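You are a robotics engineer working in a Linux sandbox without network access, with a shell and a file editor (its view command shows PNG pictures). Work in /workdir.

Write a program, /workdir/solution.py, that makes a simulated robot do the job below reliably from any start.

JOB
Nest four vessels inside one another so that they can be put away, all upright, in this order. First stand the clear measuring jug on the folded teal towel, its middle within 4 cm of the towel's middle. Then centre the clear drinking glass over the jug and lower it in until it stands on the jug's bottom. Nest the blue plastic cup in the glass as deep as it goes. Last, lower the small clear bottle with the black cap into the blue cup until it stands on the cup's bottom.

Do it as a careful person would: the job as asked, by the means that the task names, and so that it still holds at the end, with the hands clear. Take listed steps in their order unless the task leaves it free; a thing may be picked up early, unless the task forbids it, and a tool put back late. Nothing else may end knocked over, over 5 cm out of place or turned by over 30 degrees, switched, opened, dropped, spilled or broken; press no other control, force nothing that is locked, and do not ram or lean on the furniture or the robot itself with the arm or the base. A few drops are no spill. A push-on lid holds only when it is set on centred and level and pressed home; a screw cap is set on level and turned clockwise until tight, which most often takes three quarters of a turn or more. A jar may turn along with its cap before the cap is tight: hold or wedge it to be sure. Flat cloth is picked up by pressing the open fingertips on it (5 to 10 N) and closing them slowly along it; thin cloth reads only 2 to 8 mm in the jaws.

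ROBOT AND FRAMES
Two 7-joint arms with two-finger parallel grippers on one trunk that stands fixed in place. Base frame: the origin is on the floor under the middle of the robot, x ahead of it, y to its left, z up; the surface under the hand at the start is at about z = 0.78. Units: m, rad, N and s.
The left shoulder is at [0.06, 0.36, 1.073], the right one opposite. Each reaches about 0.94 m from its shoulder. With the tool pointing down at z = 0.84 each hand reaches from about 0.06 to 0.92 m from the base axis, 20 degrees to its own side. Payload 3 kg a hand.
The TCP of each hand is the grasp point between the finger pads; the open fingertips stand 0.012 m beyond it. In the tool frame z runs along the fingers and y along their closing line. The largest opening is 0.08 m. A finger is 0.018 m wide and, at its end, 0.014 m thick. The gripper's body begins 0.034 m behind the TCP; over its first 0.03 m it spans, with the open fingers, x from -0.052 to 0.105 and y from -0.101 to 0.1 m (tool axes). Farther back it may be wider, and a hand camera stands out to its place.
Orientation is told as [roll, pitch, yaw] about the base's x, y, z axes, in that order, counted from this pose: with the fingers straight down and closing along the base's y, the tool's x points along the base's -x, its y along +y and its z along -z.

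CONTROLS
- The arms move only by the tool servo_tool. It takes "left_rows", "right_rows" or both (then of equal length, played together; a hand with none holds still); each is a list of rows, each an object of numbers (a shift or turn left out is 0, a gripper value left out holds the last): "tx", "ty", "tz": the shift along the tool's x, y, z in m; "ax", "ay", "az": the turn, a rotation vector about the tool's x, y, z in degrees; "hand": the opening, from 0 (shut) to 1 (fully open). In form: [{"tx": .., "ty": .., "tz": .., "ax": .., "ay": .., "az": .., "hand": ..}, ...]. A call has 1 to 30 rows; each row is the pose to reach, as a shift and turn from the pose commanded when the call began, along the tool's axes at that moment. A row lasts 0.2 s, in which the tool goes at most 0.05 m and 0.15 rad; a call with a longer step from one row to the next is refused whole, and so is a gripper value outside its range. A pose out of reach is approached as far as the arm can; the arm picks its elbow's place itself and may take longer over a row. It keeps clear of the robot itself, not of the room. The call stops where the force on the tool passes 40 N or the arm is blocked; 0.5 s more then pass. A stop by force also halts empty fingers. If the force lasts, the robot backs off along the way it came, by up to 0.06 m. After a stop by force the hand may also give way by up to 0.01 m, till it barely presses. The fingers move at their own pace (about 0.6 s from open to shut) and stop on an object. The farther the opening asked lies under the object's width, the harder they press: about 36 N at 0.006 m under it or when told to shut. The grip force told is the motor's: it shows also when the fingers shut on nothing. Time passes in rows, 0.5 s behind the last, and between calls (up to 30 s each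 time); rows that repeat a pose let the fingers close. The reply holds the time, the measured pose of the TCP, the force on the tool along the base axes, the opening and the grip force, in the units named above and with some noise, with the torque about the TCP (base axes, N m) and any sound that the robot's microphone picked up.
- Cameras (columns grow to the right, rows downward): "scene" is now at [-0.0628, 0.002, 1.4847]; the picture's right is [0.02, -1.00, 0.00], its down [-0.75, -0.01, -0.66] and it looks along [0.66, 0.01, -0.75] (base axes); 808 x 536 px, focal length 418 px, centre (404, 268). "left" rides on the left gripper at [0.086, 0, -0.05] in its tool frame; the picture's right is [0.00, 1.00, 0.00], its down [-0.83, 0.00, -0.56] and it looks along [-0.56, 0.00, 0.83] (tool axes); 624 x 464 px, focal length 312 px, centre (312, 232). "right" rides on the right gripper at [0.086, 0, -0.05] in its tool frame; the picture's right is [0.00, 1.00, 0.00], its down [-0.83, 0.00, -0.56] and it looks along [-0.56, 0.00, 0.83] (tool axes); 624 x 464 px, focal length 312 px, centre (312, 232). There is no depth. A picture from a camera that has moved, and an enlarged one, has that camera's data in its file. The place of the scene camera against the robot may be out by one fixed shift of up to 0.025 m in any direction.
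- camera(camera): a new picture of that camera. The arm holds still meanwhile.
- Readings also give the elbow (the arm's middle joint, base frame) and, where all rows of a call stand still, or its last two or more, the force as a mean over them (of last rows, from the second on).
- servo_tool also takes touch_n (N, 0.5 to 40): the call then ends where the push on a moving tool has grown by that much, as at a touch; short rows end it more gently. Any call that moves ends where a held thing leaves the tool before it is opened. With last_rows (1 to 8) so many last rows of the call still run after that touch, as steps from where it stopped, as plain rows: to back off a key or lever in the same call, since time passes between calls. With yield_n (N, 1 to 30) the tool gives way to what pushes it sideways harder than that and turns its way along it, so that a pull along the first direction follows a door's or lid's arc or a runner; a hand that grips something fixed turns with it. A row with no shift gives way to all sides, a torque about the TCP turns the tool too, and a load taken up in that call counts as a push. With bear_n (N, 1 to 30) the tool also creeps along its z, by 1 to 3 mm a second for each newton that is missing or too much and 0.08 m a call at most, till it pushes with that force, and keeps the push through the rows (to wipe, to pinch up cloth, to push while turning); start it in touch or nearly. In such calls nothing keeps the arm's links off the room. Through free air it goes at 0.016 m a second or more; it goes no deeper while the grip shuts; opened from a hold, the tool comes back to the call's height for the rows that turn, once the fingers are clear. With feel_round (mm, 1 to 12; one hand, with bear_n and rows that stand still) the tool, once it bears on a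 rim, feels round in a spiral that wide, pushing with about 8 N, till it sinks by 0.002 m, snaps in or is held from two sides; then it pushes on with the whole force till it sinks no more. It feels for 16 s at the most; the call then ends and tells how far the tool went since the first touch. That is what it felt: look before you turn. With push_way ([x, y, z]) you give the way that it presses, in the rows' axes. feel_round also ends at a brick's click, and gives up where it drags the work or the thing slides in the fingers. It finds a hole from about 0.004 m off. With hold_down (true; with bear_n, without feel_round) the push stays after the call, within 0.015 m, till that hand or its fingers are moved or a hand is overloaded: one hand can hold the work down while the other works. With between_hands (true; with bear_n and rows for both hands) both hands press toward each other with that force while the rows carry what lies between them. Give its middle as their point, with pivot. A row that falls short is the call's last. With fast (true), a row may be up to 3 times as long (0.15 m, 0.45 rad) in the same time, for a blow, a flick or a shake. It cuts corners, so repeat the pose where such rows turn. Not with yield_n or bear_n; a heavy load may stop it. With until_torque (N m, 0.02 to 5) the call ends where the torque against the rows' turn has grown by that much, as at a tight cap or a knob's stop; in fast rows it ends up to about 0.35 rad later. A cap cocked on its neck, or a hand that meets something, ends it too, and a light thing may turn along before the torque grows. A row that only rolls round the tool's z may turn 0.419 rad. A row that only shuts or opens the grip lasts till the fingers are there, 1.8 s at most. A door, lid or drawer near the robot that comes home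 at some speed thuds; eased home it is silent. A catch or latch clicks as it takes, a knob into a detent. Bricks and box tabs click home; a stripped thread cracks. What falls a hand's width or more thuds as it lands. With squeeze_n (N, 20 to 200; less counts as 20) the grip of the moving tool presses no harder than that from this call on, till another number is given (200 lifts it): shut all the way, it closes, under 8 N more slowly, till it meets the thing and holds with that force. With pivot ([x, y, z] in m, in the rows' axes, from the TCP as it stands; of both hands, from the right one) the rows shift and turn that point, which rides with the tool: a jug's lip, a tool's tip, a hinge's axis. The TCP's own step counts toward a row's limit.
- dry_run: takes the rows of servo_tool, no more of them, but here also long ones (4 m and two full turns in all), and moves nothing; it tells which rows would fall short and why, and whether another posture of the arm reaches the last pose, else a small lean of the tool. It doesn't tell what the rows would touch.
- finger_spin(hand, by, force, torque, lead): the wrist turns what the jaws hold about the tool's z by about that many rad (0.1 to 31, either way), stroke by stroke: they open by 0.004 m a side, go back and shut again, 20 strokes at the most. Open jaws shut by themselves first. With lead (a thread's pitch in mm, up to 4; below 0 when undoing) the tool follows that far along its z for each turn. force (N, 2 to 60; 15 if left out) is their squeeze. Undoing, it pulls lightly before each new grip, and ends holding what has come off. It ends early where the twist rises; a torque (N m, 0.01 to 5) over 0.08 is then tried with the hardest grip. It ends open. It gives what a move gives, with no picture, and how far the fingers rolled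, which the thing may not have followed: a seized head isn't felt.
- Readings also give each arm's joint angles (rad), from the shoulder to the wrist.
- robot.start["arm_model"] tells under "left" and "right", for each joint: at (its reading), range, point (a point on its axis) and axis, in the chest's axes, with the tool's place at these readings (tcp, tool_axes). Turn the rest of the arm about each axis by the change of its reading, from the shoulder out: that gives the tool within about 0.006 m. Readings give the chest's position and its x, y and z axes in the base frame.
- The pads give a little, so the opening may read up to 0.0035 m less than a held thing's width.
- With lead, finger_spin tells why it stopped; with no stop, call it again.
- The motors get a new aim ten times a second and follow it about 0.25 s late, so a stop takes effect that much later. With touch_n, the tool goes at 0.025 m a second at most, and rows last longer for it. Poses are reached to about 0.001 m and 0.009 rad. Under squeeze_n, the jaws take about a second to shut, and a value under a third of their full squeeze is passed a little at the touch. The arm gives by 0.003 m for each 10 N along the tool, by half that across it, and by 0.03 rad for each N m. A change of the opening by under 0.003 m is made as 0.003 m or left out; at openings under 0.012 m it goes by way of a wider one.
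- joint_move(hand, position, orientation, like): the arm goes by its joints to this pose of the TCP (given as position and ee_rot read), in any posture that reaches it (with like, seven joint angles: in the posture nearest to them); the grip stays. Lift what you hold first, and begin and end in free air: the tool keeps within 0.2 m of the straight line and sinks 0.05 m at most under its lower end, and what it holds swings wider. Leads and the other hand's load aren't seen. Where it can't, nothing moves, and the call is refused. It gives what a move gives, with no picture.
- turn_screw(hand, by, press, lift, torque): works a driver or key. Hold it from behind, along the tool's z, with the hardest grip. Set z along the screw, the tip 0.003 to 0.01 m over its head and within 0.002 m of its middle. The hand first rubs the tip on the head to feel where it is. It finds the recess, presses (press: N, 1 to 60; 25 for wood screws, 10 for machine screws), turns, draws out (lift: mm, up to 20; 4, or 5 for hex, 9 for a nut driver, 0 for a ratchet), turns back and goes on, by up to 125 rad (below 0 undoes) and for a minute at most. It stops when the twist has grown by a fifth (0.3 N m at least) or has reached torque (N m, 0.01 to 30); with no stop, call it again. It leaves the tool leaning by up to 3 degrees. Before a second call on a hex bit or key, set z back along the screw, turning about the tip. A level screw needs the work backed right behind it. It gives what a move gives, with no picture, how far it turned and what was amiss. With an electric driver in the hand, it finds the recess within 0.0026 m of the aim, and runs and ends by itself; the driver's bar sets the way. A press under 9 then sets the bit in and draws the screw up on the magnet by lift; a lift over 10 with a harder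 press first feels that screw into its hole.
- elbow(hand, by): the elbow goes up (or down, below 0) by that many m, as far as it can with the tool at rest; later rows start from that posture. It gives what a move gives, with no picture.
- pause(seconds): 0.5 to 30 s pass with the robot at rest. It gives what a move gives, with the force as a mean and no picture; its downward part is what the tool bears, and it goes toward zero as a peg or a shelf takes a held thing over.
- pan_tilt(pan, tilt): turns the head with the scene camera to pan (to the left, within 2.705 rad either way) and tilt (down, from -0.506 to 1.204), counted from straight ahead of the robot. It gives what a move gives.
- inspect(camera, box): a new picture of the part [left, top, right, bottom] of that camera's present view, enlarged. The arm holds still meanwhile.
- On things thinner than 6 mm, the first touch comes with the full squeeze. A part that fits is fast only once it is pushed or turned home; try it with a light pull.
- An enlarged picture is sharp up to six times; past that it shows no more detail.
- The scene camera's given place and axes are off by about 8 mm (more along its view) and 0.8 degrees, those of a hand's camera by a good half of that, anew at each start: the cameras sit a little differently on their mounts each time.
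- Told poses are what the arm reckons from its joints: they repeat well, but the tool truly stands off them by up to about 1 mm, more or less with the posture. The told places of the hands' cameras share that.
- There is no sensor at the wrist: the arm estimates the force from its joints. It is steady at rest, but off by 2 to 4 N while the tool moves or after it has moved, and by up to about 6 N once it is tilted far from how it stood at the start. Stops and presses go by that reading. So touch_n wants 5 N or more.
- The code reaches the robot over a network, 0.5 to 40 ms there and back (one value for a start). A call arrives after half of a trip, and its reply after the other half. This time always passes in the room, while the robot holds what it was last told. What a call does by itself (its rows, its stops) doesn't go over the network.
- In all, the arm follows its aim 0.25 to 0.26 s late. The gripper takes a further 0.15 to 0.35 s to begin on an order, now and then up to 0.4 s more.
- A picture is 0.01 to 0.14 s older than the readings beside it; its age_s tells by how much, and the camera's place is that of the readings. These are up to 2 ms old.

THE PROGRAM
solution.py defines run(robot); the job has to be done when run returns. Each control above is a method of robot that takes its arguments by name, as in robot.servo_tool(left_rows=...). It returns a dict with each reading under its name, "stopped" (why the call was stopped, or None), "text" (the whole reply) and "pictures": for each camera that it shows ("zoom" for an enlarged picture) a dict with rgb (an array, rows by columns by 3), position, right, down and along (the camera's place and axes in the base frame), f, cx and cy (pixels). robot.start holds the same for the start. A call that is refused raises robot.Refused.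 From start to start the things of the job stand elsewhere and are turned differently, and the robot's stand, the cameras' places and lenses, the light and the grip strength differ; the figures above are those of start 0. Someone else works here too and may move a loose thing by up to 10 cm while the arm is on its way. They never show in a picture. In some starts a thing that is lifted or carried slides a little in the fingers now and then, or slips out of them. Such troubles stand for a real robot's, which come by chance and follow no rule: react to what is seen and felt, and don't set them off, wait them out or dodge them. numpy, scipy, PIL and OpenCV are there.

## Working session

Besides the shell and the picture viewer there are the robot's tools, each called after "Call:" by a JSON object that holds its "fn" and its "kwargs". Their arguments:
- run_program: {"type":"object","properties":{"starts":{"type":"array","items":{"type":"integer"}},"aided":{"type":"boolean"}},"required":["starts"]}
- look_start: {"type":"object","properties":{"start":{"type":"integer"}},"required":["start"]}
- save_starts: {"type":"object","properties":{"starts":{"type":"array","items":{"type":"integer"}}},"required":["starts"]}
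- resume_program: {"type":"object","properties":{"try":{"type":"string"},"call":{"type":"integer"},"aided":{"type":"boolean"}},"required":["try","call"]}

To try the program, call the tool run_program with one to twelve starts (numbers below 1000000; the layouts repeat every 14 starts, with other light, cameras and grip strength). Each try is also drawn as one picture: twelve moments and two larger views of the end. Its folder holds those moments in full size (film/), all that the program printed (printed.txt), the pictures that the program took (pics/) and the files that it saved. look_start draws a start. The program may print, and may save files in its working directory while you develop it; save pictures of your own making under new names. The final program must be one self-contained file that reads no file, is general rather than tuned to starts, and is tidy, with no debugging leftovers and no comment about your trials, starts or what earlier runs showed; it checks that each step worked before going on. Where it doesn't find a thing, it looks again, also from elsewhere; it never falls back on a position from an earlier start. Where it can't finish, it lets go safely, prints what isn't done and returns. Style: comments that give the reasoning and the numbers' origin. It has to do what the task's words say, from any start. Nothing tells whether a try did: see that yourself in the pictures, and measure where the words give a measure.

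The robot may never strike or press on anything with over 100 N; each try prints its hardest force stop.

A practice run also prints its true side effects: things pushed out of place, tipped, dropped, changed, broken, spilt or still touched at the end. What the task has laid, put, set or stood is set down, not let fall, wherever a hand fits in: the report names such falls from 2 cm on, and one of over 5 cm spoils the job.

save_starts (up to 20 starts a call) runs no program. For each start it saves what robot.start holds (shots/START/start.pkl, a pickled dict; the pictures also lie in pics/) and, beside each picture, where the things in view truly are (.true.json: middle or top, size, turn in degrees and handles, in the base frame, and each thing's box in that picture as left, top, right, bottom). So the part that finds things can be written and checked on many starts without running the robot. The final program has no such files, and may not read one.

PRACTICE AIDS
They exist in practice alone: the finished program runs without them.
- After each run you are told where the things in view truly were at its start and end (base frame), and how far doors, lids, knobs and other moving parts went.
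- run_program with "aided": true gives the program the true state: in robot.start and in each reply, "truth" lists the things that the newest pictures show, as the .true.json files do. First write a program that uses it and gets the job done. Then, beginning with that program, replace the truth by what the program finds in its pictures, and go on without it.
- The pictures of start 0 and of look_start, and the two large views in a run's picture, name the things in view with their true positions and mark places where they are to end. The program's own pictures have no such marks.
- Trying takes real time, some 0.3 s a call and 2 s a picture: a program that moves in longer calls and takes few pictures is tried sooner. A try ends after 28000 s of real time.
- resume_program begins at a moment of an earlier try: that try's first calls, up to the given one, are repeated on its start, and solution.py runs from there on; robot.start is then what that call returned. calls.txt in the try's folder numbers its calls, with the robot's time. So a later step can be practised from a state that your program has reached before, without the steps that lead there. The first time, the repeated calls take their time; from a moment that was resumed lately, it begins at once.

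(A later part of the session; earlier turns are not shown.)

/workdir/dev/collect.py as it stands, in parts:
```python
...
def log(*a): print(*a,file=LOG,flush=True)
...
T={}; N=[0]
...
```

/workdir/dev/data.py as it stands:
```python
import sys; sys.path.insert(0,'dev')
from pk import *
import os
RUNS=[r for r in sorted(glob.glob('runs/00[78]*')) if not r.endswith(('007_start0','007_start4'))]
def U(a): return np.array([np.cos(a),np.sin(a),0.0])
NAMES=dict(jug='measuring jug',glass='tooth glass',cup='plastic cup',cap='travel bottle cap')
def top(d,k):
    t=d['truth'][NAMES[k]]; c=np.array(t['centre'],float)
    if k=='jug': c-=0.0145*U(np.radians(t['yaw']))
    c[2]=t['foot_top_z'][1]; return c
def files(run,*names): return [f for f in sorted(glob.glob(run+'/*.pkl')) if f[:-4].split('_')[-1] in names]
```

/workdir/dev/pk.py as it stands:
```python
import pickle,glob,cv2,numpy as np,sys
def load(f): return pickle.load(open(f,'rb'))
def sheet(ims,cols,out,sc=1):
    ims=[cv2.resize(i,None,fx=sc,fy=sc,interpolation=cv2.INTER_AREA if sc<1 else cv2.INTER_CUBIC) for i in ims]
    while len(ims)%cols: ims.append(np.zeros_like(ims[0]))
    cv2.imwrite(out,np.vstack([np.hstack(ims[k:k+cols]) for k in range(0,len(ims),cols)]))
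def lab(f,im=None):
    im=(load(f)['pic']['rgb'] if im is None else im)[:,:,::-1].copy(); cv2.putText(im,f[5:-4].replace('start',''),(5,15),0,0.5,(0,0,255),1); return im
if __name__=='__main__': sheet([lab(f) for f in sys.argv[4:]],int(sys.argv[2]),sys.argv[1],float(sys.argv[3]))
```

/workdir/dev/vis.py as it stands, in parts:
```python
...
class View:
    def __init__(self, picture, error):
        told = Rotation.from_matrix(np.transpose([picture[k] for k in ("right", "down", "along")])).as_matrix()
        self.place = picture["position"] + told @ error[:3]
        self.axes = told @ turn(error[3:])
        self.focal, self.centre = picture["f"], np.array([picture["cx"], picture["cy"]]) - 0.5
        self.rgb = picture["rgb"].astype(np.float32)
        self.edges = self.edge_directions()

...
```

View /workdir/dev/a.png

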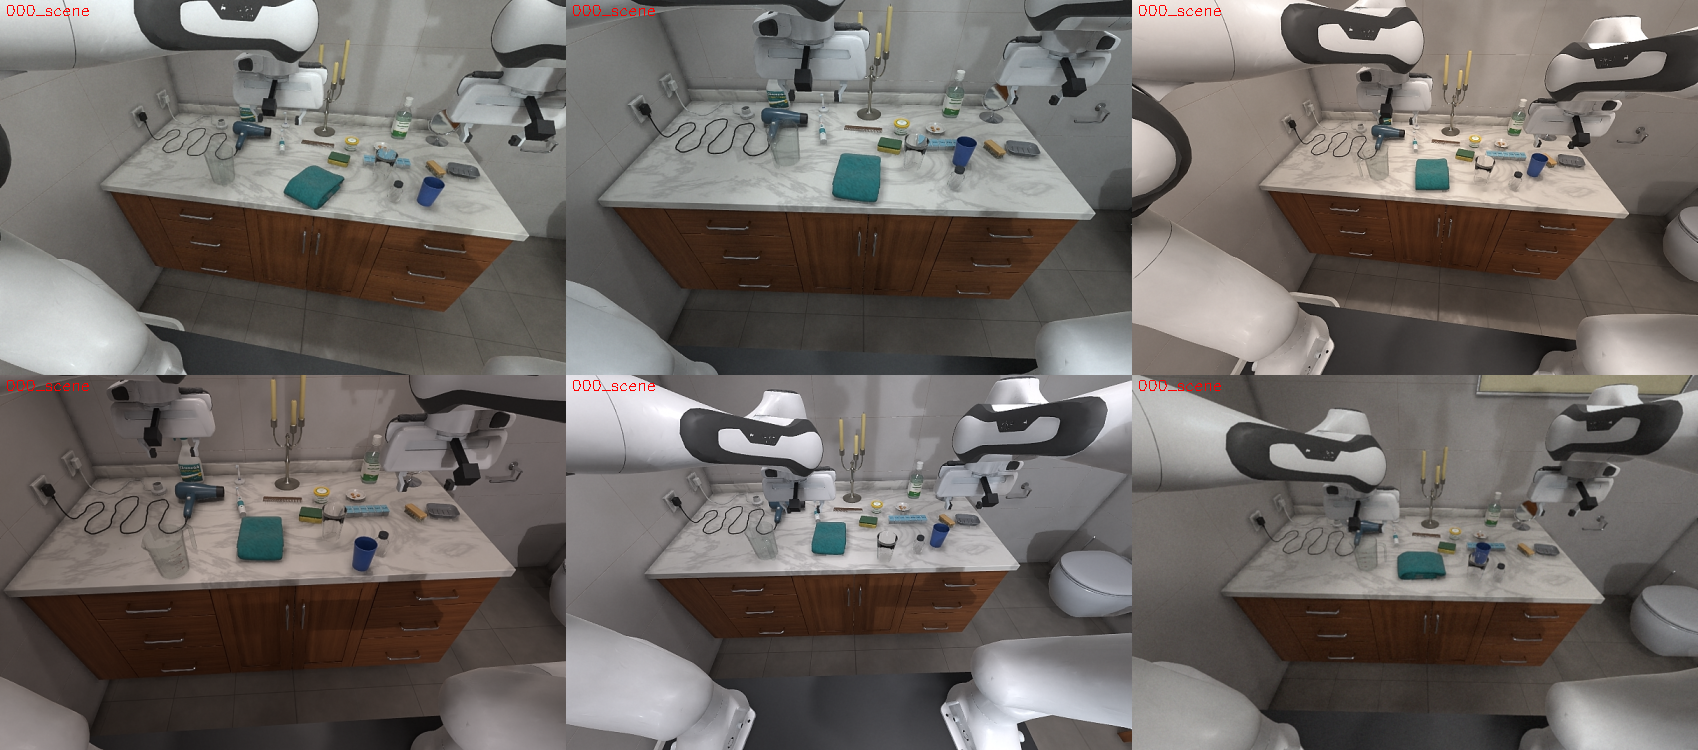

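```bash
cd /workdir && cat > dev/part1.py <<'E'
"""Nest a measuring jug, a glass, a cup and a bottle on a folded towel.

The jug and the glass are wider than the jaws, and the cup has to vanish inside the
glass, so these three are held from within by spreading the fingers. That also centres
them on the hand. The bottle is pinched by its cap.

Everything is found with the hand cameras, by matching each vessel's known outline to
the edges in the pictures. Every vessel is looked at again just before it is taken, is
lowered by touch, and is measured where it stands before the next one is fetched.
"""
from dataclasses import dataclass

import cv2
import numpy as np
from scipy.optimize import least_squares
from scipy.spatial.transform import Rotation

UP = np.array([0.0, 0.0, 1.0])
COUNTER = 0.78                          # height of the work surface
TOWEL_SIZE = (0.238, 0.176, 0.055)      # length, width and thickness as it lies folded


@dataclass(frozen=True)
class Vessel:
    """A vessel's measures (m), how it looks and how it is held."""
    name: str
    height: float
    floor: float        # thickness of its bottom
    cone: tuple         # the part that is matched: length from the top, top and low radius
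    colour: str         # of its top as seen from above; "" for clear things
    match: float        # least score: midway between a true outline and marble or clutter
    depth: float        # how far the fingertips go below its top
    free: float         # opening at which the fingers pass without touching it
    grip: float         # opening asked for: about 9 mm past the wall for a full grip
    held: tuple         # openings that read while it is in the hand
    gap: float          # it counts as set down this near to the floor under it


# The jug is held by the fingers' wide roots, 4 mm short of the gripper's body. Glass and
# cup are held shallow enough for those roots to stay clear of the glass's rim. With the
# bottle, the roots meet that rim about 12 mm before it stands: no hand fits in any deeper.
JUG = Vessel("jug", 0.145, 0.004, (0.145, 0.0595, 0.0497), "", 0.39,
             0.042, 0.02, 0.08, (0.053, 0.077), 0.004)
GLASS = Vessel("glass", 0.130, 0.011, (0.130, 0.043, 0.0316), "", 0.50,
               0.016, 0.015, 0.056, (0.044, 0.0545), 0.004)
CUP = Vessel("cup", 0.100, 0.004, (0.100, 0.036, 0.0285), "blue", 0.55,
             0.009, 0.015, 0.042, (0.030, 0.0405), 0.006)
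BOTTLE = Vessel("bottle", 0.081, 0.0, (0.0135, 0.0165, 0.0165), "black", 0.52,
                0.008, 0.05, 0.0, (0.026, 0.037), 0.018)
ORDER = (JUG, GLASS, CUP, BOTTLE)

# The jug's handle is two bars of oval section. Their ends, as (out from the axis, up from
# the rim), and the oval's half width and half thickness. The spout lies opposite.
HANDLE_BARS = (((0.063, -0.011), (0.088, -0.011)), ((0.0954, -0.035), (0.093, -0.100)))
HANDLE_OVAL = (0.0112, 0.006)
HANDLE_OUT, SPOUT_OUT = 0.101, 0.072


class Unfinished(Exception):
    """The job cannot be carried on."""


# ---------------------------------------------------------------------------- geometry

def turn(vector):
    return Rotation.from_rotvec(vector).as_matrix()


def toward(angle):
    """Level unit vectors at these angles from the base's x."""
    return np.stack([np.cos(angle), np.sin(angle), np.zeros_like(angle)], -1)


def bearing(start, end):
    return np.arctan2(end[1] - start[1], end[0] - start[0])


def degrees_between(a, b):
    return np.degrees(abs((a - b + np.pi) % (2 * np.pi) - np.pi))


def apart(a, b):
    """Distance as seen from above."""
    return np.linalg.norm((a - b)[:2])


def at_height(point, z):
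    return np.array([point[0], point[1], z])


def span(reach, step):
    count = round(reach / step)
    return np.arange(-count, count + 1) * step


def grid(*axes):
    return np.stack(np.meshgrid(*axes, indexing="ij"), -1).reshape(-1, len(axes))


# ------------------------------------------------------------------------------ vision

# The hand camera's told mount in the tool frame: place, and right / down / along as columns.
MOUNT_PLACE = np.array([0.0863, 0.0, -0.050])
MOUNT_AXES = Rotation.from_matrix(
    [[0, -0.8269, -0.5623], [1, 0, 0], [0, -0.5623, 0.8269]]).as_matrix()

# The four straight edges that the camera sees of a black finger pad: from, to, and the way
# out of the pad. Tool axes, with y counted from the pad's gripping face.
PAD_EDGES = np.array([
    [(0.0092, 0.003, 0.0094), (0.0092, 0.008, 0.0094), (0, 0, 1)],
    [(0.0092, 0.0094, 0.007), (0.0093, 0.0094, -0.004), (0, 1, 0)],
    [(0.0065, 0.008, -0.0062), (-0.0055, 0.0079, -0.0063), (0, 1, 0)],
    [(-0.0072, 0.002, -0.0063), (-0.0072, 0.007, -0.0063), (-1, 0, 0)]])
FULLY_OPEN = 0.08


def sample(image, pixels):
    """Interpolated values at an array of (column, row); 0 outside the image."""
    flat = pixels.reshape(-1, 2).astype(np.float32)
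    block = np.resize(flat, (len(flat) // 1024 + 1, 1024, 2))      # remap wants short sides
    values = cv2.remap(image, block, None, cv2.INTER_LINEAR).reshape(-1, *image.shape[2:])
    return values[:len(flat)].reshape(*pixels.shape[:-1], *image.shape[2:])


def camera_error(pictures):
    """How a hand camera truly sits: shift and turn in its own axes, or None if unsure.

    The mount may be a centimetre off, and the fingers fit the cup with under 2 mm to spare.
    Fitting the camera to its own open finger pads ties the pictures to the fingertips.
    """
    lens = pictures[0]
    greys = [cv2.GaussianBlur(p["rgb"].astype(np.float32).mean(2), (0, 0), 0.8) for p in pictures]
    edges = np.linspace(PAD_EDGES[:, 0], PAD_EDGES[:, 1], 10, axis=1) + [0, FULLY_OPEN / 2, 0]
    points = np.concatenate([edges, edges * [1, -1, 1]])
    outward = np.concatenate([PAD_EDGES[:, 2:], PAD_EDGES[:, 2:] * [1, -1, 1]])

    def pixels(shift, rotation=(0, 0, 0), of=points):
        seen = ((of - MOUNT_PLACE) @ MOUNT_AXES - shift) @ turn(rotation)
        return seen[..., :2] / seen[..., 2:] * lens["f"] + [lens["cx"] - 0.5, lens["cy"] - 0.5]

    told = pixels(0)
    along = told[:, -1:] - told[:, :1]
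    normal = along[..., ::-1] * [-1, 1] / np.linalg.norm(along, axis=-1, keepdims=True)
    side = np.sum((pixels(0, of=points + 0.001 * outward) - told) * normal, -1, keepdims=True)
    normal = normal * np.sign(side)

    # First the shift at which the pads are darkest against what lies 2.5 px outside them.
    shifts = grid(span(0.009, 0.00075), span(0.012, 0.00075), span(0.021, 0.0015))
    tried, step = pixels(shifts[:, None, None], of=points[:, ::3]), 2.5 * normal[:, ::3]
    contrast = np.mean([
        np.clip(np.log((sample(grey, tried + step) + 10) / (sample(grey, tried - step) + 10)),
                -0.5, 0.5).mean((1, 2)) for grey in greys], 0)
    error = np.r_[shifts[contrast.argmax()], 0, 0, 0]

    # Then snap to the steepest rise across each edge and fit shift and turn to those points.
    for reach in (4, 2):
        steps, now = span(reach, 0.1), pixels(error[:3], error[3:])
        lines, step = now[:, :, None] + normal[:, :, None] * steps[:, None], 0.7 * normal[:, :, None]
        rise = np.array([sample(grey, lines + step) - sample(grey, lines - step) for grey in greys])
        found, clear = now + normal * steps[rise.argmax(-1)][..., None], rise.max(-1) > 6

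        def misses(trial):
            return np.sum((pixels(trial[:3], trial[3:]) - found) * normal, -1)[clear]

        # The turn is known to be about 0.006 rad at most, which steadies the fit.
        error = least_squares(lambda trial: np.r_[misses(trial), trial[3:] / 0.006], error,
                              loss="soft_l1", f_scale=0.3, x_scale=1e-3).x
    good = contrast.max() > 0.3 and clear.mean() > 0.6 and np.median(abs(misses(error))) < 0.6
    return error if good else None


class View:
    """A picture with its camera's corrected pose, its edge directions and colour masks."""

    def __init__(self, picture, error):
        axes = np.transpose([picture["right"], picture["down"], picture["along"]])
        told = Rotation.from_matrix(axes).as_matrix()
        self.place = picture["position"] + told @ error[:3]
        self.axes = told @ turn(error[3:])
        self.focal = picture["f"]
        self.centre = np.array([picture["cx"], picture["cy"]]) - 0.5
        rgb = cv2.GaussianBlur(picture["rgb"].astype(np.float32), (0, 0), 1.0)

        # Clear plastic shows only a few grey levels, so an edge counts by its direction
        # (as cos and sin of twice its angle), in full once it is well above the grain.
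        light = np.log(rgb + 25)
        gx, gy = cv2.Sobel(light, -1, 1, 0), cv2.Sobel(light, -1, 0, 1)
        xx, xy, yy = (gx * gx).mean(2), (gx * gy).mean(2), (gy * gy).mean(2)
        scale = xx + yy + 4 * np.median(xx + yy) + 1e-5
        self.edges = np.dstack([(xx - yy) / scale, 2 * xy / scale, np.ones_like(xx)])

        # The bright half of a picture is mostly white marble: it gives the colour cast.
        grey = rgb.mean(2)
        white = np.median(rgb[grey >= np.median(grey)], axis=0)
        r, g, b = np.moveaxis((rgb + 3) / (white + 3), 2, 0)
        masks = {"teal": (g > 1.25 * r) & (b > 0.85 * g) & (b < 1.17 * g),
                 "blue": (b > 1.5 * r) & (b > 1.3 * g),
                 "black": (g < 0.65) & (b < 1.4 * r)}
        self.masks = {name: mask.astype(np.float32) for name, mask in masks.items()}

    def pixels(self, points):
        seen = (points - self.place) @ self.axes
        return seen[..., :2] / np.maximum(seen[..., 2:], 0.005) * self.focal + self.centre

    def support(self, points, tangents):
        """For points of a curve: is there an edge along it (-1 to 1), and are they in view."""
        at = self.pixels(points)
        du, dv = np.moveaxis(self.pixels(points + 0.001 * tangents) - at, -1, 0)
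        cos, sin, in_view = np.moveaxis(sample(self.edges, at), -1, 0)
        return (cos * (dv * dv - du * du) - sin * 2 * du * dv) / (du * du + dv * dv + 1e-9), in_view


def outline(view, vessel, tops, count):
    """Points and tangents of the outline for each of these top middles.

    It is the rim, the near arc of the foot and the two flanks along which the view grazes.
    """
    length, rim, foot = vessel.cone
    away = view.place - tops
    radius_at_camera = rim + (rim - foot) / length * away[:, 2:]
    distance = np.linalg.norm(away[:, :2], axis=1, keepdims=True)
    graze = np.arccos(np.clip(radius_at_camera / (distance + 1e-9), -1, 1))
    few = count // 4
    ring, flank = np.arange(count) * 2 * np.pi / count, np.linspace(0.1, 0.9, few)
    angles = np.concatenate([ring + 0 * graze, graze * np.linspace(-1, 1, few),
                             graze + 0 * flank, -graze + 0 * flank], 1)
    out = toward(np.arctan2(away[:, 1:2], away[:, :1]) + angles)
    wall = out * (foot - rim) - UP * length
    points = tops[:, None] + out * rim + wall * np.r_[0 * ring, np.ones(few), flank, flank][:, None]
    return points, np.concatenate([np.cross(UP, out[:, :-2 * few]), wall[:, -2 * few:] / length], 1)


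def scores(views, vessel, tops, count):
    """How well the vessel, upright with its top at each of these places, explains the views."""
    if len(tops) > 3000:
        return np.concatenate([scores(views, vessel, half, count) for half in np.array_split(tops, 2)])
    # The jug's rim is fainter than its flanks and foot, and the spout bends it.
    weights = np.r_[np.ones(count), np.full(count // 4 * 3, 1.5 if vessel is JUG else 1.0)]
    inside = tops[:, None] + 0.7 * vessel.cone[1] * toward(np.arange(8) * np.pi / 4)
    total = seen = coloured = 0.0
    for view in views:
        support, in_view = view.support(*outline(view, vessel, tops, count))
        total, seen = total + support @ weights, seen + in_view @ weights
        if vessel.colour:
            share = sample(view.masks[vessel.colour], view.pixels(inside)).mean(1)
            coloured = np.maximum(coloured, share)
    # A sliver at a picture's border must not score as well as a whole outline.
    score = total / np.maximum(seen, 0.6 * len(views) * weights.sum())
    return score * (np.minimum(coloured / 0.4, 1) if vessel.colour else 1)


def peak(places, values):
    """Middle of the best values: a rim has two close edges, which flatten the maximum."""
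    weights = np.maximum(values - 0.75 * values.max(), 0) ** 2 + 1e-12
    return weights @ places / weights.sum()


def locate(views, vessel, around, reach, rise=0.0, hidden=0.0):
    """The middle of the vessel's top, or None if the views don't show it.

    It is sought within `reach` (one value, or x and y) and `rise` of `around`.
    `hidden` is the share of its outline that the hand or its load may cover.
    """
    # Steps of 3 px at the vessel's distance cannot jump over an edge.
    step = 3 * min(np.linalg.norm(v.place - around) / v.focal for v in views)
    reach_x, reach_y = np.broadcast_to(reach, 2)
    tops = around + grid(span(reach_x, step), span(reach_y, step), span(rise, 2 * step))
    best = tops[scores(views, vessel, tops, 24).argmax()]
    # Height is hardest to tell along the line of sight, so the fine search runs along it.
    sight = (views[0].place - best) / (views[0].place - best)[2]
    fine = grid(span(1.7 * step, step / 4), span(1.7 * step, step / 4),
                span(5 * step if rise else 0, step / 2))
    tops = best + fine * [1, 1, 0] + fine[:, 2:] * sight
    values = scores(views, vessel, tops, 96)
    LAST[:] = [values.max()]
    return peak(tops, values) if values.max() > vessel.match * (1 - hidden) else None


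def handle_direction(views, top):
    """The angle at which the jug's handle stands out."""
    angles = np.radians(np.arange(0.0, 360.0))
    out = toward(angles)[:, None]
    across, score = np.cross(UP, out), 0
    wide, thick = HANDLE_OVAL
    for ends in HANDLE_BARS:
        line = np.linspace(*ends, 10)
        points = top + out * line[:, :1] + UP * line[:, 1:]
        along = (points[:, -1:] - points[:, :1]) / np.linalg.norm(line[-1] - line[0])
        flat = np.cross(along, across)
        for view in views:
            # The bar's outline is where its oval reaches farthest across the line of sight.
            normal = np.cross(along, points - view.place)
            a, b = wide * np.sum(normal * across, -1), thick * np.sum(normal * flat, -1)
            way = np.arctan2(b, a)[..., None]
            edge = wide * np.cos(way) * across + thick * np.sin(way) * flat
            for side in (1, -1):
                score = score + view.support(points + side * edge, along)[0].sum(1)
    return angles[score.argmax()]


def locate_towel(views, around, reach):
    """The middle of the towel's top, or None: where a rectangle of its size covers most teal."""
    cell = 0.003
    length, width, thickness = TOWEL_SIZE
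    xs, ys = (span(r + 0.15, cell) for r in np.broadcast_to(reach, 2))
    # On the level of half its thickness, its near and far sides stand out equally.
    places = (at_height(around, COUNTER + thickness / 2) + grid(xs, ys, [0])).reshape(len(xs), -1, 3)
    votes = [sample(2 * view.masks["teal"] - 1, view.pixels(places)) for view in views]
    teal = np.sum(votes, 0) / np.maximum(np.sum(np.abs(votes), 0), 1)
    teal = cv2.GaussianBlur(teal, (0, 0), 0.008 / cell)
    x, y = np.meshgrid(span(0.15, cell), span(0.15, cell), indexing="ij")
    cover = -1
    for angle in np.radians(np.arange(0, 180, 4)):
        box = ((abs(x * np.cos(angle) + y * np.sin(angle)) < length / 2)
               & (abs(y * np.cos(angle) - x * np.sin(angle)) < width / 2)).astype(np.float32)
        cover = np.maximum(cover, cv2.filter2D(teal, -1, box / box.sum(), borderType=cv2.BORDER_CONSTANT))
    LAST[:] = [cover.max()]
    if cover.max() < 0.45:
        return None
    return at_height(places[cover > cover.max() - 0.01].mean(0), COUNTER + thickness)
LAST = []
E
cat > /tmp/t.py <<'E'
import sys; sys.path.insert(0,'dev')
from data import *; from part1 import *
import part1, time
np.set_printoptions(linewidth=200,precision=1,suppress=True,floatmode='fixed',sign=' ')
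V=dict(jug=JUG,glass=GLASS,cup=CUP,cap=BOTTLE)
try: X=pickle.load(open('/tmp/X2.pkl','rb'))
except:
    X={}
    for run in RUNS:
        fs=files(run,'survey')
        for side,sel in (('left',fs[:3]),('right',fs[3:])): X[run,side]=camera_error([load(f)['pic'] for f in sel]); assert X[run,side] is not None
    pickle.dump(X,open('/tmp/X2.pkl','wb'))
for run in RUNS:
    o=[]
    for kn in sys.argv[1:]:
        k,ns,reach,rise=kn.split(':'); ds=[]
        for n in ns.split('+'):
            if n[:2] in('sL','sR'): fs=files(run,'survey'); ds+=[load(f) for f in (fs[:3] if n[1]=='L' else fs[3:])]
            else: ds.append(load(files(run,n)[-1]))
        vs=[View(d['pic'],X[run,d['side']]) for d in ds]; reach=float(reach); rise=float(rise); off=(np.random.rand(3)-.5)*[reach,reach,rise]
        if k=='towel': t=at_height(ds[0]['truth']['folded hand towel']['centre'],0.835); p=locate_towel(vs,t+off,reach)
        else: t=top(ds[0],k); p=locate(vs,V[k],t+off,reach,rise,hidden=0.9)
        o.append((f'{((p-t)*1e3)[:3 if rise else 2]}' if p is not None else 'None')+f' {LAST[0]:.2f}')
    print(run[5:].ljust(11),' | '.join(o),flush=True)
E
python3 /tmp/t.py towel:sL:0.2:0 towel:sL+sR:0.2:0 towel:towel:0.1:0 towel:jugarrive:0.1:0 towel:nestL:0.1:0 towel:nesthigh1:0.1:0 towel:nesthigh3:0.1:0
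(time python3 /tmp/t.py glass:hover0:0.02:0 cup:hover1:0.02:0 cap:hover2:0.02:0 glass:nest1:0.02:0 cup:nest2:0.02:0 jug:nest0:0.02:0 )> /tmp/o1 2>&1 & (time python3 /tmp/t.py jug:nest0+nestL:0.03:0.02 glass:nest1+nesthigh1:0.02:0.02 cup:nest2+nesthigh2:0.02:0.02 cap:nest3+nesthigh3:0.02:0.02); wait; cat /tmp/o1
```

```text
007_start1  [-7.2  9.2] 0.76 | [-5.5  6.5] 0.80 | [-3.8  7.3] 0.71 | None 0.23 | [-12.6  12.6] 0.66 | None 0.17 | None 0.06
007_start2  [ 4.4  2.3] 0.83 | [ 1.1  0.2] 0.81 | [ 2.6 -0.5] 0.78 | None 0.30 | [ 2.1  0.8] 0.64 | None 0.22 | None 0.17
007_start3  [ 0.9  4.3] 0.82 | [ 0.4 -0.7] 0.81 | [ 0.3  0.3] 0.76 | [-0.0  6.7] 0.49 | [-1.2  1.7] 0.66 | None 0.26 | None 0.19
007_start5  [-3.2 -1.5] 0.84 | [-2.7 -2.0] 0.84 | [-2.7 -4.1] 0.76 | None 0.40 | [-6.7 -2.0] 0.61 | None 0.26 | None 0.21
007_start8  [-8.1  9.3] 0.80 | [-8.8  7.1] 0.81 | [-5.4  5.6] 0.72 | None 0.29 | [-13.5   7.4] 0.57 | None 0.09 | None 0.03
008_start0  [-0.2  6.0] 0.78 | [-0.1  1.8] 0.81 | [ 0.9  3.5] 0.76 | None 0.41 | [-0.5  3.0] 0.73 | None 0.18 | None 0.11
008_start10 [-5.9 -0.4] 0.85 | [-3.3 -2.0] 0.86 | [-3.1 -2.3] 0.76 | None 0.29 | [-8.9 -0.4] 0.65 | None 0.18 | None 0.11
008_start13 [  0.7  13.0] 0.81 | [ 0.2  3.5] 0.83 | [ 2.7  7.6] 0.76 | None 0.25 | [-0.1  9.4] 0.57 | None 0.26 | None 0.15
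008_start4  [ 5.8  7.3] 0.80 | [ 4.8  2.8] 0.82 | [ 5.7  3.4] 0.77 | None 0.32 | [ 4.6  2.5] 0.69 | None 0.17 | None 0.08
008_start7  [ 2.3  6.0] 0.84 | [ 1.2 -1.3] 0.84 | [ 1.7  1.8] 0.77 | None 0.39 | [ 0.6  2.0] 0.67 | None 0.31 | None 0.16
007_start1  [-0.6  2.0 -6.8] 0.50 | [-2.4 -0.8  2.0] 0.71 | [-0.4 -1.4 -0.2] 0.68 | [ 0.7  0.2 -4.4] 0.86
007_start2  [-1.1  1.0  0.5] 0.62 | [ 0.5  1.7  0.3] 0.77 | [-5.1 -1.3  4.9] 0.67 | [ 2.8  2.3 -7.6] 0.88
007_start3  [-0.5  1.3 -0.1] 0.51 | [ 0.1 -0.9  1.6] 0.80 | [-5.0 -3.5  6.0] 0.72 | [ 2.0  0.1 -4.5] 0.84
007_start5  [ 0.3  0.8 -6.4] 0.49 | [ 0.4 -0.8  0.8] 0.73 | [-1.5 -1.4  0.4] 0.71 | [ 2.3  0.5 -7.1] 0.89
007_start8  [-1.1  0.3 -5.3] 0.49 | [-1.0  2.0 -0.5] 0.68 | [-2.4  1.0 -0.3] 0.69 | [ 1.3  1.9 -6.9] 0.83
008_start0  [-1.6  1.7  1.1] 0.52 | [-0.6 -1.7  2.1] 0.81 | [-0.6 -2.8  1.2] 0.70 | [ 0.8 -0.3 -4.5] 0.87
008_start10 [-0.8 -0.0 -0.3] 0.50 | [ 0.2 -0.3  1.3] 0.75 | [ 0.6  0.2 -0.4] 0.61 | [ 1.9  0.1 -1.8] 0.85
008_start13 [-1.4  1.8 -1.0] 0.47 | [-1.6 -0.2  0.2] 0.74 | [-8.4 -2.8  6.5] 0.67 | [ 0.5  0.7 -5.3] 0.84
008_start4  [-0.5  0.1 -2.4] 0.56 | [ 0.2 -0.2  1.1] 0.71 | [-5.1 -3.7  7.2] 0.71 | [ 0.9  1.8 -5.5] 0.85
008_start7  [ -0.7  -0.9 -16.3] 0.43 | [-0.1 -1.6  0.2] 0.69 | [-1.3 -1.8  0.1] 0.64 | [ 1.3 -1.3 -5.6] 0.85
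007_start1  [ 1.0 -0.1] 0.66 | [-0.6 -0.8] 0.88 | [-0.6 -0.9] 0.93 | [-0.3  1.2] 0.65 | [-0.1 -1.1] 0.69 | [-1.3 -0.1] 0.57
007_start2  [-0.7  1.2] 0.69 | [ 0.1  0.7] 0.89 | [ 0.2  0.2] 0.94 | [ 1.0  2.0] 0.78 | [ 0.7  1.7] 0.67 | [-1.2  1.1] 0.59
007_start3  [ 0.4 -0.0] 0.74 | [-0.5 -1.1] 0.90 | [-0.2 -1.1] 0.95 | [ 0.1 -0.8] 0.76 | [ 0.4 -0.8] 0.71 | [-0.2 -0.7] 0.59
007_start5  [-0.1 -0.6] 0.72 | [-0.3 -0.7] 0.89 | [-0.2 -0.5] 0.91 | [ 0.7 -0.9] 0.73 | [-1.3 -1.4] 0.69 | [-0.1 -0.2] 0.60
007_start8  [ 0.2  1.7] 0.69 | [-1.1  0.5] 0.87 | [-1.4  0.4] 0.91 | [-1.1  1.5] 0.66 | [ 0.0  1.1] 0.57 | [-2.1 -0.3] 0.57
008_start0  [-0.8 -0.8] 0.75 | [-0.1 -0.9] 0.87 | [-0.3 -1.1] 0.93 | [ 0.2 -0.6] 0.78 | [ 0.6 -1.8] 0.69 | [-0.3 -1.3] 0.69
008_start10 [ 2.2 -0.1] 0.74 | [ 1.8 -0.0] 0.91 | [ 1.7 -0.2] 0.96 | [ 1.5  0.4] 0.69 | [ 0.5 -0.0] 0.63 | [-0.5 -0.7] 0.61
008_start13 [-1.1  1.1] 0.71 | [-2.2  0.3] 0.84 | [-1.3  0.4] 0.93 | [-1.7  0.0] 0.72 | [-1.3 -0.4] 0.61 | [-2.0  0.5] 0.59
008_start4  [-0.4  0.4] 0.71 | [ 0.5  0.5] 0.83 | [ 0.8  0.7] 0.94 | [ 1.7  0.3] 0.72 | [-0.7  0.1] 0.71 | [-1.0 -0.3] 0.49
008_start7  [-1.0 -0.9] 0.68 | [ 0.3 -1.3] 0.85 | [-0.6 -0.9] 0.91 | [ 0.6 -1.0] 0.69 | [-0.4 -0.7] 0.65 | [-1.8 -1.6] 0.45

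real	0m3.152s
user	0m2.957s
sys	0m0.160s
real	0m17.517s
user	0m16.976s
sys	0m0.837s
```

```bash
cd /workdir && cat > /tmp/u.py <<'E'
import sys; sys.path.insert(0,'dev')
from data import *; from part1 import *
ims=[]
for run in (RUNS[0],RUNS[4],RUNS[9]):
    for n in ('jugarrive','nestL','nesthigh3','arrive1'):
        im=load(files(run,n)[-1])['pic']['rgb']; rgb=cv2.GaussianBlur(im.astype(np.float32),(0,0),1.5)
        grey=rgb.mean(2); white=np.median(rgb[grey>=np.median(grey)],axis=0); r,g,b=np.moveaxis((rgb+3)/(white+3),2,0)
        m=((g+b)>2.24*r)&(b>0.9*g)&(b<1.14*g)
        o=im[:,:,::-1].copy(); c,_=cv2.findContours(m.astype(np.uint8),cv2.RETR_LIST,cv2.CHAIN_APPROX_NONE); cv2.drawContours(o,c,-1,(0,0,255),1); ims.append(o)
sheet(ims,4,'dev/a.png',0.7)
E
python3 /tmp/u.py
```

```text
(no output)
```

View /workdir/dev/a.png

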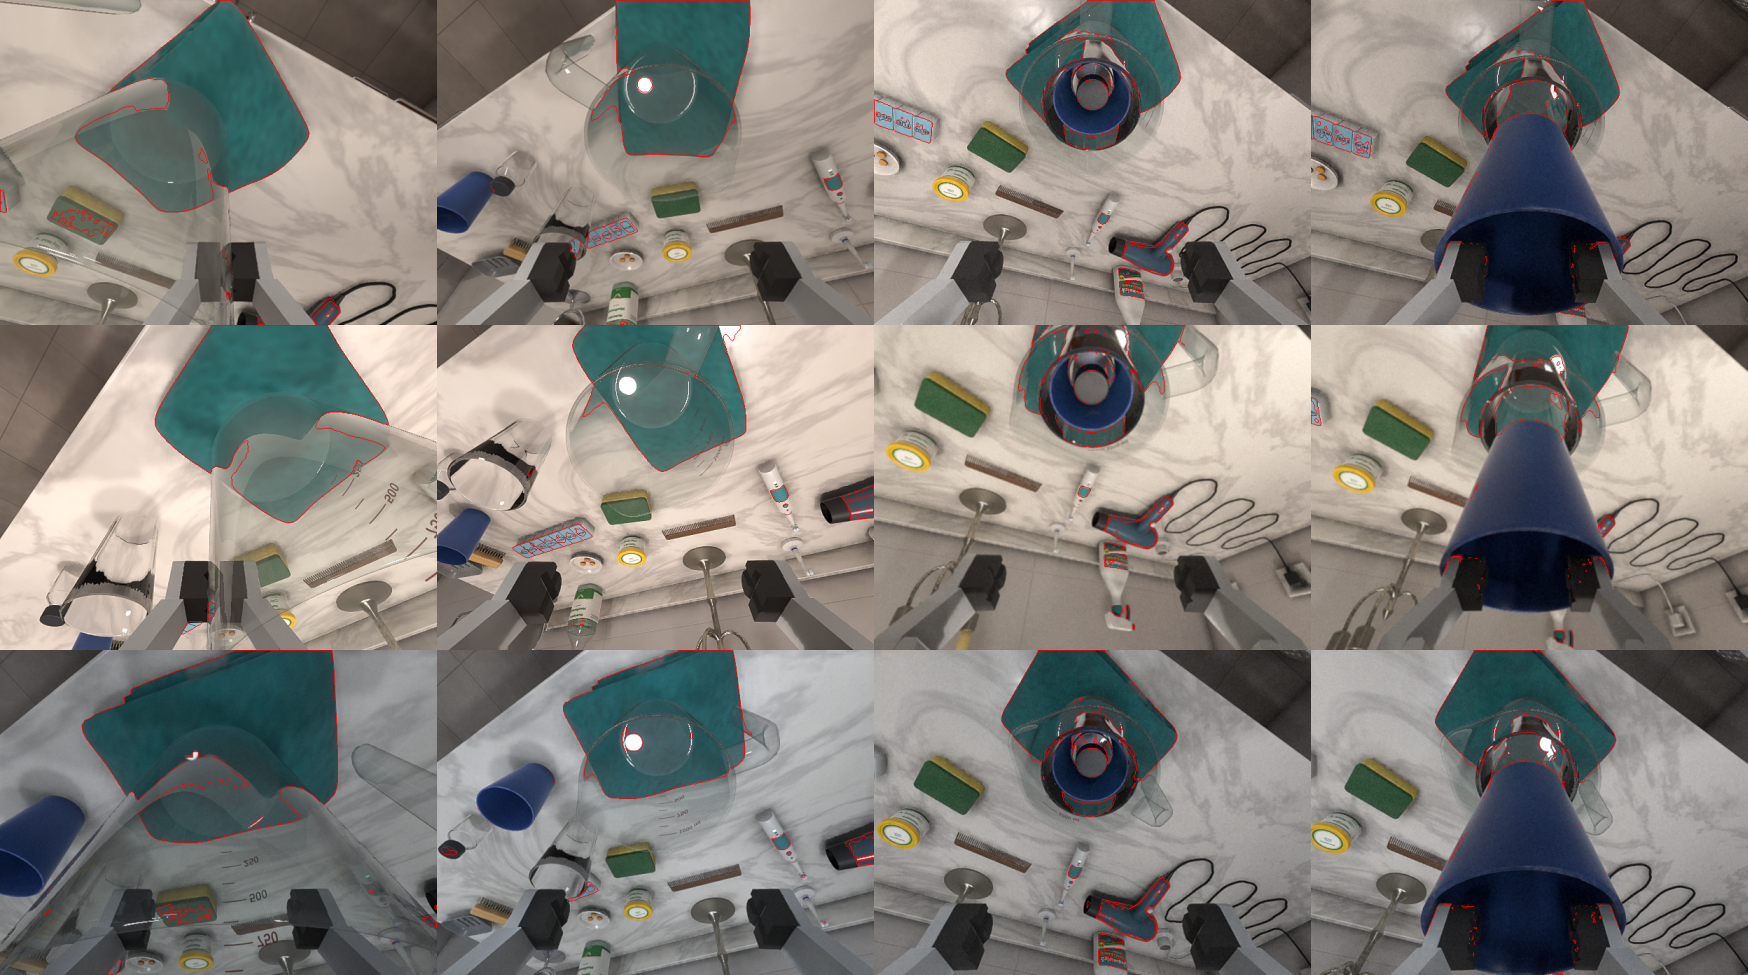

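```bash
cd /workdir && sed -i 's/"teal": (g > 1.25 \* r) \& (b > 0.85 \* g) \& (b < 1.17 \* g)/"teal": (g + b > 2.24 * r) \& (b > 0.9 * g) \& (b < 1.14 * g)/' dev/part1.py && cat > /tmp/u.py <<'E'
import sys; sys.path.insert(0,'dev')
from data import *; from part1 import *
X=pickle.load(open('/tmp/X2.pkl','rb')); ims=[]
np.set_printoptions(linewidth=200,precision=1,suppress=True,floatmode='fixed',sign=' ')
for run in RUNS:
    o=[]
    for j,fs in enumerate((files(run,'survey'),files(run,'survey')[:3],files(run,'towel'),files(run,'nestL'),files(run,'jugarrive'))):
        ds=[load(f) for f in fs]; vs=[View(d['pic'],X[run,d['side']]) for d in ds]; T=ds[-1]['truth']['folded hand towel']; t=at_height(T['centre'],0.8075)
        cell=0.002; xs=span(0.2,cell); P=(t+grid(xs,xs,[0])).reshape(len(xs),-1,3)
        votes=np.array([sample(2*v.masks['teal']-1,v.pixels(P)) for v in vs]); m=((votes.max(0)>0.5)&(votes.min(0)>-0.5)).astype(np.uint8)
        m=cv2.morphologyEx(m,cv2.MORPH_OPEN,np.ones((3,3),np.uint8))
        c=max(cv2.findContours(m,cv2.RETR_EXTERNAL,cv2.CHAIN_APPROX_NONE)[0],key=cv2.contourArea); (a,b),sz,an=cv2.minAreaRect(c)
        o.append(f'{(np.array([b,a])-100)*cell*1e3} {np.sort(sz)*cell*1e3}')
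        if j==0:
            im=sample(ds[2]['pic']['rgb'][:,:,::-1].copy(),vs[2].pixels(P)); cv2.drawContours(im,[c],-1,(0,255,255),1)
            u=U(np.radians(T['yaw'])); w=np.cross(UP,u); q=np.array([(s*u*0.119+k*w*0.088)[1::-1]/cell+100 for s,k in ((1,1),(1,-1),(-1,-1),(-1,1))]); cv2.polylines(im,[q.round().astype(np.int32)],True,(0,0,255),1); ims.append(im)
    print(run[5:].ljust(11),' | '.join(o))
sheet(ims,5,'dev/a.png',1.5)
E
python3 /tmp/u.py
```

```text
007_start1  [-2.7  5.6] [ 169.2  231.1] | [-5.1  6.9] [ 169.2  237.1] | [-3.7  6.1] [ 169.5  230.2] | [ -6.5 -11.7] [ 220.0  225.6] | [-0.3 10.6] [ 182.9  227.7]
007_start2  [ 3.7  1.3] [ 171.1  231.6] | [ 4.3  1.0] [ 192.2  231.7] | [ 3.7 -0.1] [ 182.3  230.6] | [ 4.3  1.1] [ 178.4  230.8] | [ 7.2 -1.4] [ 186.8  228.4]
007_start3  [ 0.8 -2.8] [ 174.5  228.6] | [ 0.5  1.7] [ 177.0  236.6] | [ 0.2  0.3] [ 173.0  232.9] | [-0.7 -3.8] [ 172.3  237.9] | [ 4.4 -1.7] [ 176.8  230.7]
007_start5  [-1.9 -0.7] [ 178.8  236.3] | [-3.0 -2.7] [ 183.5  240.1] | [-2.2 -3.6] [ 173.4  234.1] | [ -3.0 -21.2] [ 206.4  231.3] | [ 7.0 -0.7] [ 169.4  214.4]
007_start8  [-6.9  6.7] [ 174.9  232.1] | [-6.8  6.3] [ 175.5  232.2] | [-5.0  5.8] [ 169.0  230.4] | [ 6.3 -8.5] [ 218.3  225.2] | [-4.5  6.3] [ 171.1  230.9]
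008_start0  [ 0.0  3.0] [ 176.0  230.0] | [-1.0  3.0] [ 178.0  230.0] | [-1.0  4.0] [ 178.0  228.0] | [ 0.5 -3.4] [ 177.1  241.2] | [ 3.0  3.0] [ 182.0  226.0]
008_start10 [-4.0 -1.5] [ 180.2  237.0] | [-6.2 -1.3] [ 182.0  241.5] | [-3.3 -1.6] [ 174.3  232.8] | [ -2.4 -19.5] [ 204.2  231.8] | [-1.3 -4.3] [ 171.8  233.6]
008_start13 [ 2.0  3.2] [ 186.7  227.5] | [ 1.9  8.3] [ 188.5  233.4] | [ 2.4  6.5] [ 179.0  230.9] | [ 4.6 -6.2] [ 178.4  254.8] | [ 5.9  3.9] [ 182.3  230.9]
008_start4  [ 4.0  4.7] [ 180.3  230.2] | [ 5.8  5.3] [ 184.6  229.4] | [ 5.1  4.3] [ 180.9  230.4] | [ 4.9 -6.3] [ 180.1  250.2] | [ 7.3  3.3] [ 185.3  227.4]
008_start7  [ 1.6 -0.6] [ 180.2  228.7] | [ 2.8  2.5] [ 191.5  232.6] | [ 1.6  2.5] [ 180.9  230.3] | [ 0.8 -4.6] [ 178.1  250.3] | [ 5.5  0.7] [ 184.0  228.7]
```

View /workdir/dev/a.png

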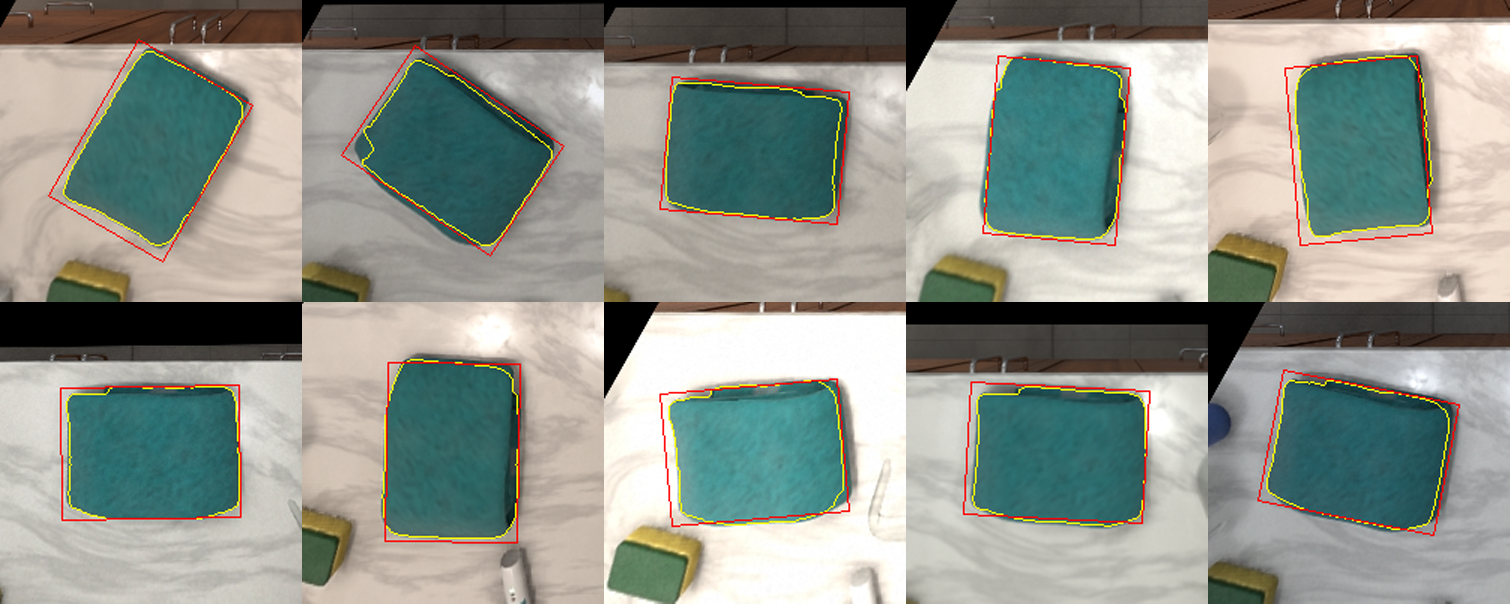

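```bash
cd /workdir && python3 - <<'E'
s=open('dev/part1.py').read()
s=s.replace('''    cone: tuple         # the part that is matched: length from the top, top and low radius
''','''    cone: tuple         # the part that is matched: length from the top, top and low radius
    flanks: float       # weight of flanks and foot against the rim
''')
s=s.replace('(0.145, 0.0595, 0.0497), ""','(0.145, 0.0595, 0.0497), 1.5, ""').replace('(0.130, 0.043, 0.0316), ""','(0.130, 0.043, 0.0316), 1.0, ""').replace('(0.100, 0.036, 0.0285), "blue"','(0.100, 0.0357, 0.0285), 0.0, "blue"').replace('(0.0135, 0.0165, 0.0165), "black"','(0.0135, 0.0161, 0.0165), 1.0, "black"')
s=s.replace('''    # The jug's rim is fainter than its flanks and foot, and the spout bends it.
''','').replace("1.5 if vessel is JUG else 1.0","vessel.flanks")
s=s.replace("votes = [sample(2 * view.masks[\"teal\"] - 1,","votes = [sample(2 * view.masks[\"teal\"] - 1,")
open('dev/part1.py','w').write(s)
E
(python3 /tmp/t.py towel:sL+sR:0.2:0 towel:towel:0.1:0 towel:jugarrive:0.1:0 towel:nestL:0.1:0 towel:nest0:0.1:0 towel:nesthigh3:0.1:0; python3 /tmp/t.py cup:sR:0.2:0 cup:hover1:0.02:0 cup:nest2:0.02:0 cup:nest2+nesthigh2:0.02:0.02 cap:hover2:0.02:0 cap:nest3+nesthigh3:0.02:0.02 )> /tmp/o1 2>&1 & python3 /tmp/t.py jug:arrive0:0.1:0 glass:arrive1:0.1:0 cup:arrive2:0.1:0 glass:arrive2:0.1:0  jug:arrive1:0.1:0;  python3 /tmp/t.py jug:jugheld:0.03:0 glass:held0:0.03:0 cup:held1:0.03:0 cap:held2:0.03:0 cap:arrive2:0.03:0; wait; cat /tmp/o1
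```

```text
007_start1  [-1.5 -0.3] 0.57 | [-1.6  0.1] 0.49 | [-1.6 -1.5] 0.54 | [-1.3 -0.8] 0.63 | [-1.5  0.2] 0.54
007_start2  [-1.1  1.7] 0.56 | [ 0.6  2.1] 0.56 | [ 0.0  0.1] 0.53 | [-0.5  0.9] 0.63 | [-1.3  1.5] 0.59
007_start3  [-0.4 -0.0] 0.60 | [ 0.4 -0.6] 0.55 | [-3.9 -1.0] 0.50 | [ 0.6 -0.3] 0.69 | [-0.2 -0.2] 0.62
007_start5  [ 0.3 -0.6] 0.59 | [-0.5 -0.1] 0.51 | [ 0.8 -1.0] 0.48 | [ 1.3  0.2] 0.71 | [ 0.1 -0.4] 0.59
007_start8  [-2.2 -0.4] 0.55 | [-1.1  2.3] 0.49 | [-1.1  0.3] 0.60 | [-0.1  1.6] 0.56 | [-1.9  0.1] 0.52
008_start0  [ 0.3 -1.2] 0.66 | [-14.4 -15.1] 0.53 | [ 0.2 -1.0] 0.51 | [ 0.2 -0.4] 0.64 | [-0.2 -1.7] 0.65
008_start10 [-0.2 -0.3] 0.54 | [ 0.8  0.5] 0.55 | [ 1.4  0.4] 0.60 | [ 0.7  0.4] 0.63 | [-0.4 -0.7] 0.56
008_start13 [-2.8  0.9] 0.54 | [-1.7 -0.2] 0.50 | [-4.0 -0.8] 0.62 | [-2.0 -0.3] 0.67 | [-2.9  0.6] 0.55
008_start4  [-0.8 -0.4] 0.53 | [ 0.9 -0.5] 0.52 | [-0.9  0.4] 0.53 | [-0.3  0.6] 0.66 | [-1.3  0.1] 0.50
008_start7  [ 64.9  49.2] 0.49 | [-18.3 -12.4] 0.44 | [-0.1 -2.3] 0.53 | [-0.9 -1.5] 0.62 | [-1.5 -2.7] 0.48
007_start1  [-5.0  6.3] 0.84 | [-3.5  6.9] 0.75 | [-2.9 11.0] 0.67 | [-9.1 10.0] 0.76 | [-1.2  4.4] 0.73 | None 0.14
007_start2  [ 1.5  0.0] 0.84 | [ 3.7 -0.5] 0.81 | [ 7.0  3.3] 0.65 | [ 2.1  0.7] 0.76 | [-0.4 -2.2] 0.76 | None 0.25
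007_start3  [ 0.0 -1.2] 0.84 | [ 0.1 -0.3] 0.80 | [ 1.8  4.7] 0.76 | [-0.5 -0.5] 0.77 | [-1.3 -3.6] 0.73 | None 0.27
007_start5  [-2.4 -2.0] 0.87 | [-2.7 -4.0] 0.79 | [-9.5  1.0] 0.66 | [-5.5 -3.1] 0.73 | [-2.1 -2.1] 0.71 | None 0.28
007_start8  [-8.1  6.8] 0.85 | [-4.9  5.6] 0.75 | [-9.8  7.8] 0.61 | [-10.5   7.1] 0.68 | [-13.0   2.8] 0.66 | None 0.05
008_start0  [ 0.5  2.8] 0.83 | [-0.3  3.4] 0.80 | [ 0.4  5.0] 0.62 | [-1.1  2.8] 0.80 | [ 2.6 -1.5] 0.77 | None 0.19
008_start10 [-2.6 -1.5] 0.89 | [-2.6 -1.4] 0.80 | [-4.0 -3.1] 0.56 | [-7.1 -1.2] 0.72 | [-0.5 -0.1] 0.67 | None 0.13
008_start13 [-0.2  3.3] 0.86 | [ 1.8  6.2] 0.80 | [ 3.0  9.2] 0.49 | [ 2.3  7.7] 0.66 | [ 0.8  1.5] 0.77 | None 0.23
008_start4  [ 4.8  3.0] 0.85 | [ 4.9  3.6] 0.81 | [ 4.5  4.6] 0.67 | [ 4.1  0.5] 0.80 | [ 3.6  0.3] 0.76 | None 0.14
008_start7  [ 0.3 -0.9] 0.87 | [ 1.8  1.9] 0.80 | [ 1.3  4.4] 0.61 | [ 0.7  2.5] 0.77 | [ 1.4 -2.1] 0.75 | None 0.25
007_start1  [-0.9 -0.9] 0.98 | [-0.4 -0.7] 0.95 | [-0.7 -0.7] 0.86 | [-2.0 -1.4  1.2] 0.86 | [-0.7 -0.9] 0.92 | [ 0.0 -0.2 -2.8] 0.85
007_start2  [ 2.6  0.5] 0.97 | [-0.0  0.8] 0.94 | [ 0.1  1.0] 0.90 | [-0.0  1.0 -0.3] 0.92 | [ 0.1  0.2] 0.93 | [ 2.3  2.0 -6.8] 0.87
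007_start3  [ 1.4 -1.0] 0.96 | [-1.4 -1.1] 0.93 | [ 0.1 -0.7] 0.94 | [-0.2 -0.7 -0.0] 0.94 | [-0.2 -1.1] 0.96 | [ 0.6 -0.8 -1.1] 0.84
007_start5  [ 0.6 -0.9] 0.97 | [-0.5 -0.7] 0.94 | [-0.9 -1.1] 0.93 | [-1.1 -1.0  0.2] 0.92 | [-0.2 -0.6] 0.93 | [ 1.6  0.2 -5.6] 0.90
007_start8  [-0.5  1.8] 0.94 | [-1.4  0.5] 0.95 | [-0.4  0.8] 0.79 | [-1.0  0.6 -1.5] 0.86 | [-1.5  0.4] 0.91 | [ 0.1  1.3 -4.5] 0.86
008_start0  [-0.9 -1.2] 0.98 | [-0.3 -0.9] 0.93 | [ 0.5 -1.2] 0.94 | [ 0.1 -1.8  0.2] 0.92 | [-0.4 -1.1] 0.93 | [-0.3 -1.3 -1.2] 0.90
008_start10 [ 1.1 -0.3] 0.93 | [ 1.5 -0.3] 0.97 | [ 1.6  0.1] 0.86 | [ 1.1 -0.2 -0.7] 0.91 | [ 1.5 -0.1] 0.96 | [ 2.7  0.4 -3.7] 0.84
008_start13 [-3.1  0.2] 0.96 | [-2.6  0.4] 0.91 | [-1.6 -0.5] 0.88 | [-2.1 -0.5 -0.6] 0.90 | [-1.4  0.4] 0.94 | [ 0.4  0.7 -5.2] 0.84
008_start4  [ 1.3 -1.1] 0.94 | [ 0.5  0.4] 0.90 | [-0.5  0.7] 0.92 | [-0.2  0.7 -0.6] 0.93 | [ 0.7  0.7] 0.93 | [ 0.3  1.3 -4.3] 0.82
008_start7  [-1.6 -1.8] 0.91 | [ 0.3 -1.2] 0.94 | [-0.1 -1.5] 0.88 | [-0.5 -1.8 -0.1] 0.88 | [-0.7 -0.9] 0.90 | [ 0.2 -1.8 -3.0] 0.85Traceback (most recent call last):
  File "/tmp/t.py", line 19, in <module>
    else: ds.append(load(files(run,n)[-1]))
                         ~~~~~~~~~~~~^^^^
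IndexError: list index out of range
```

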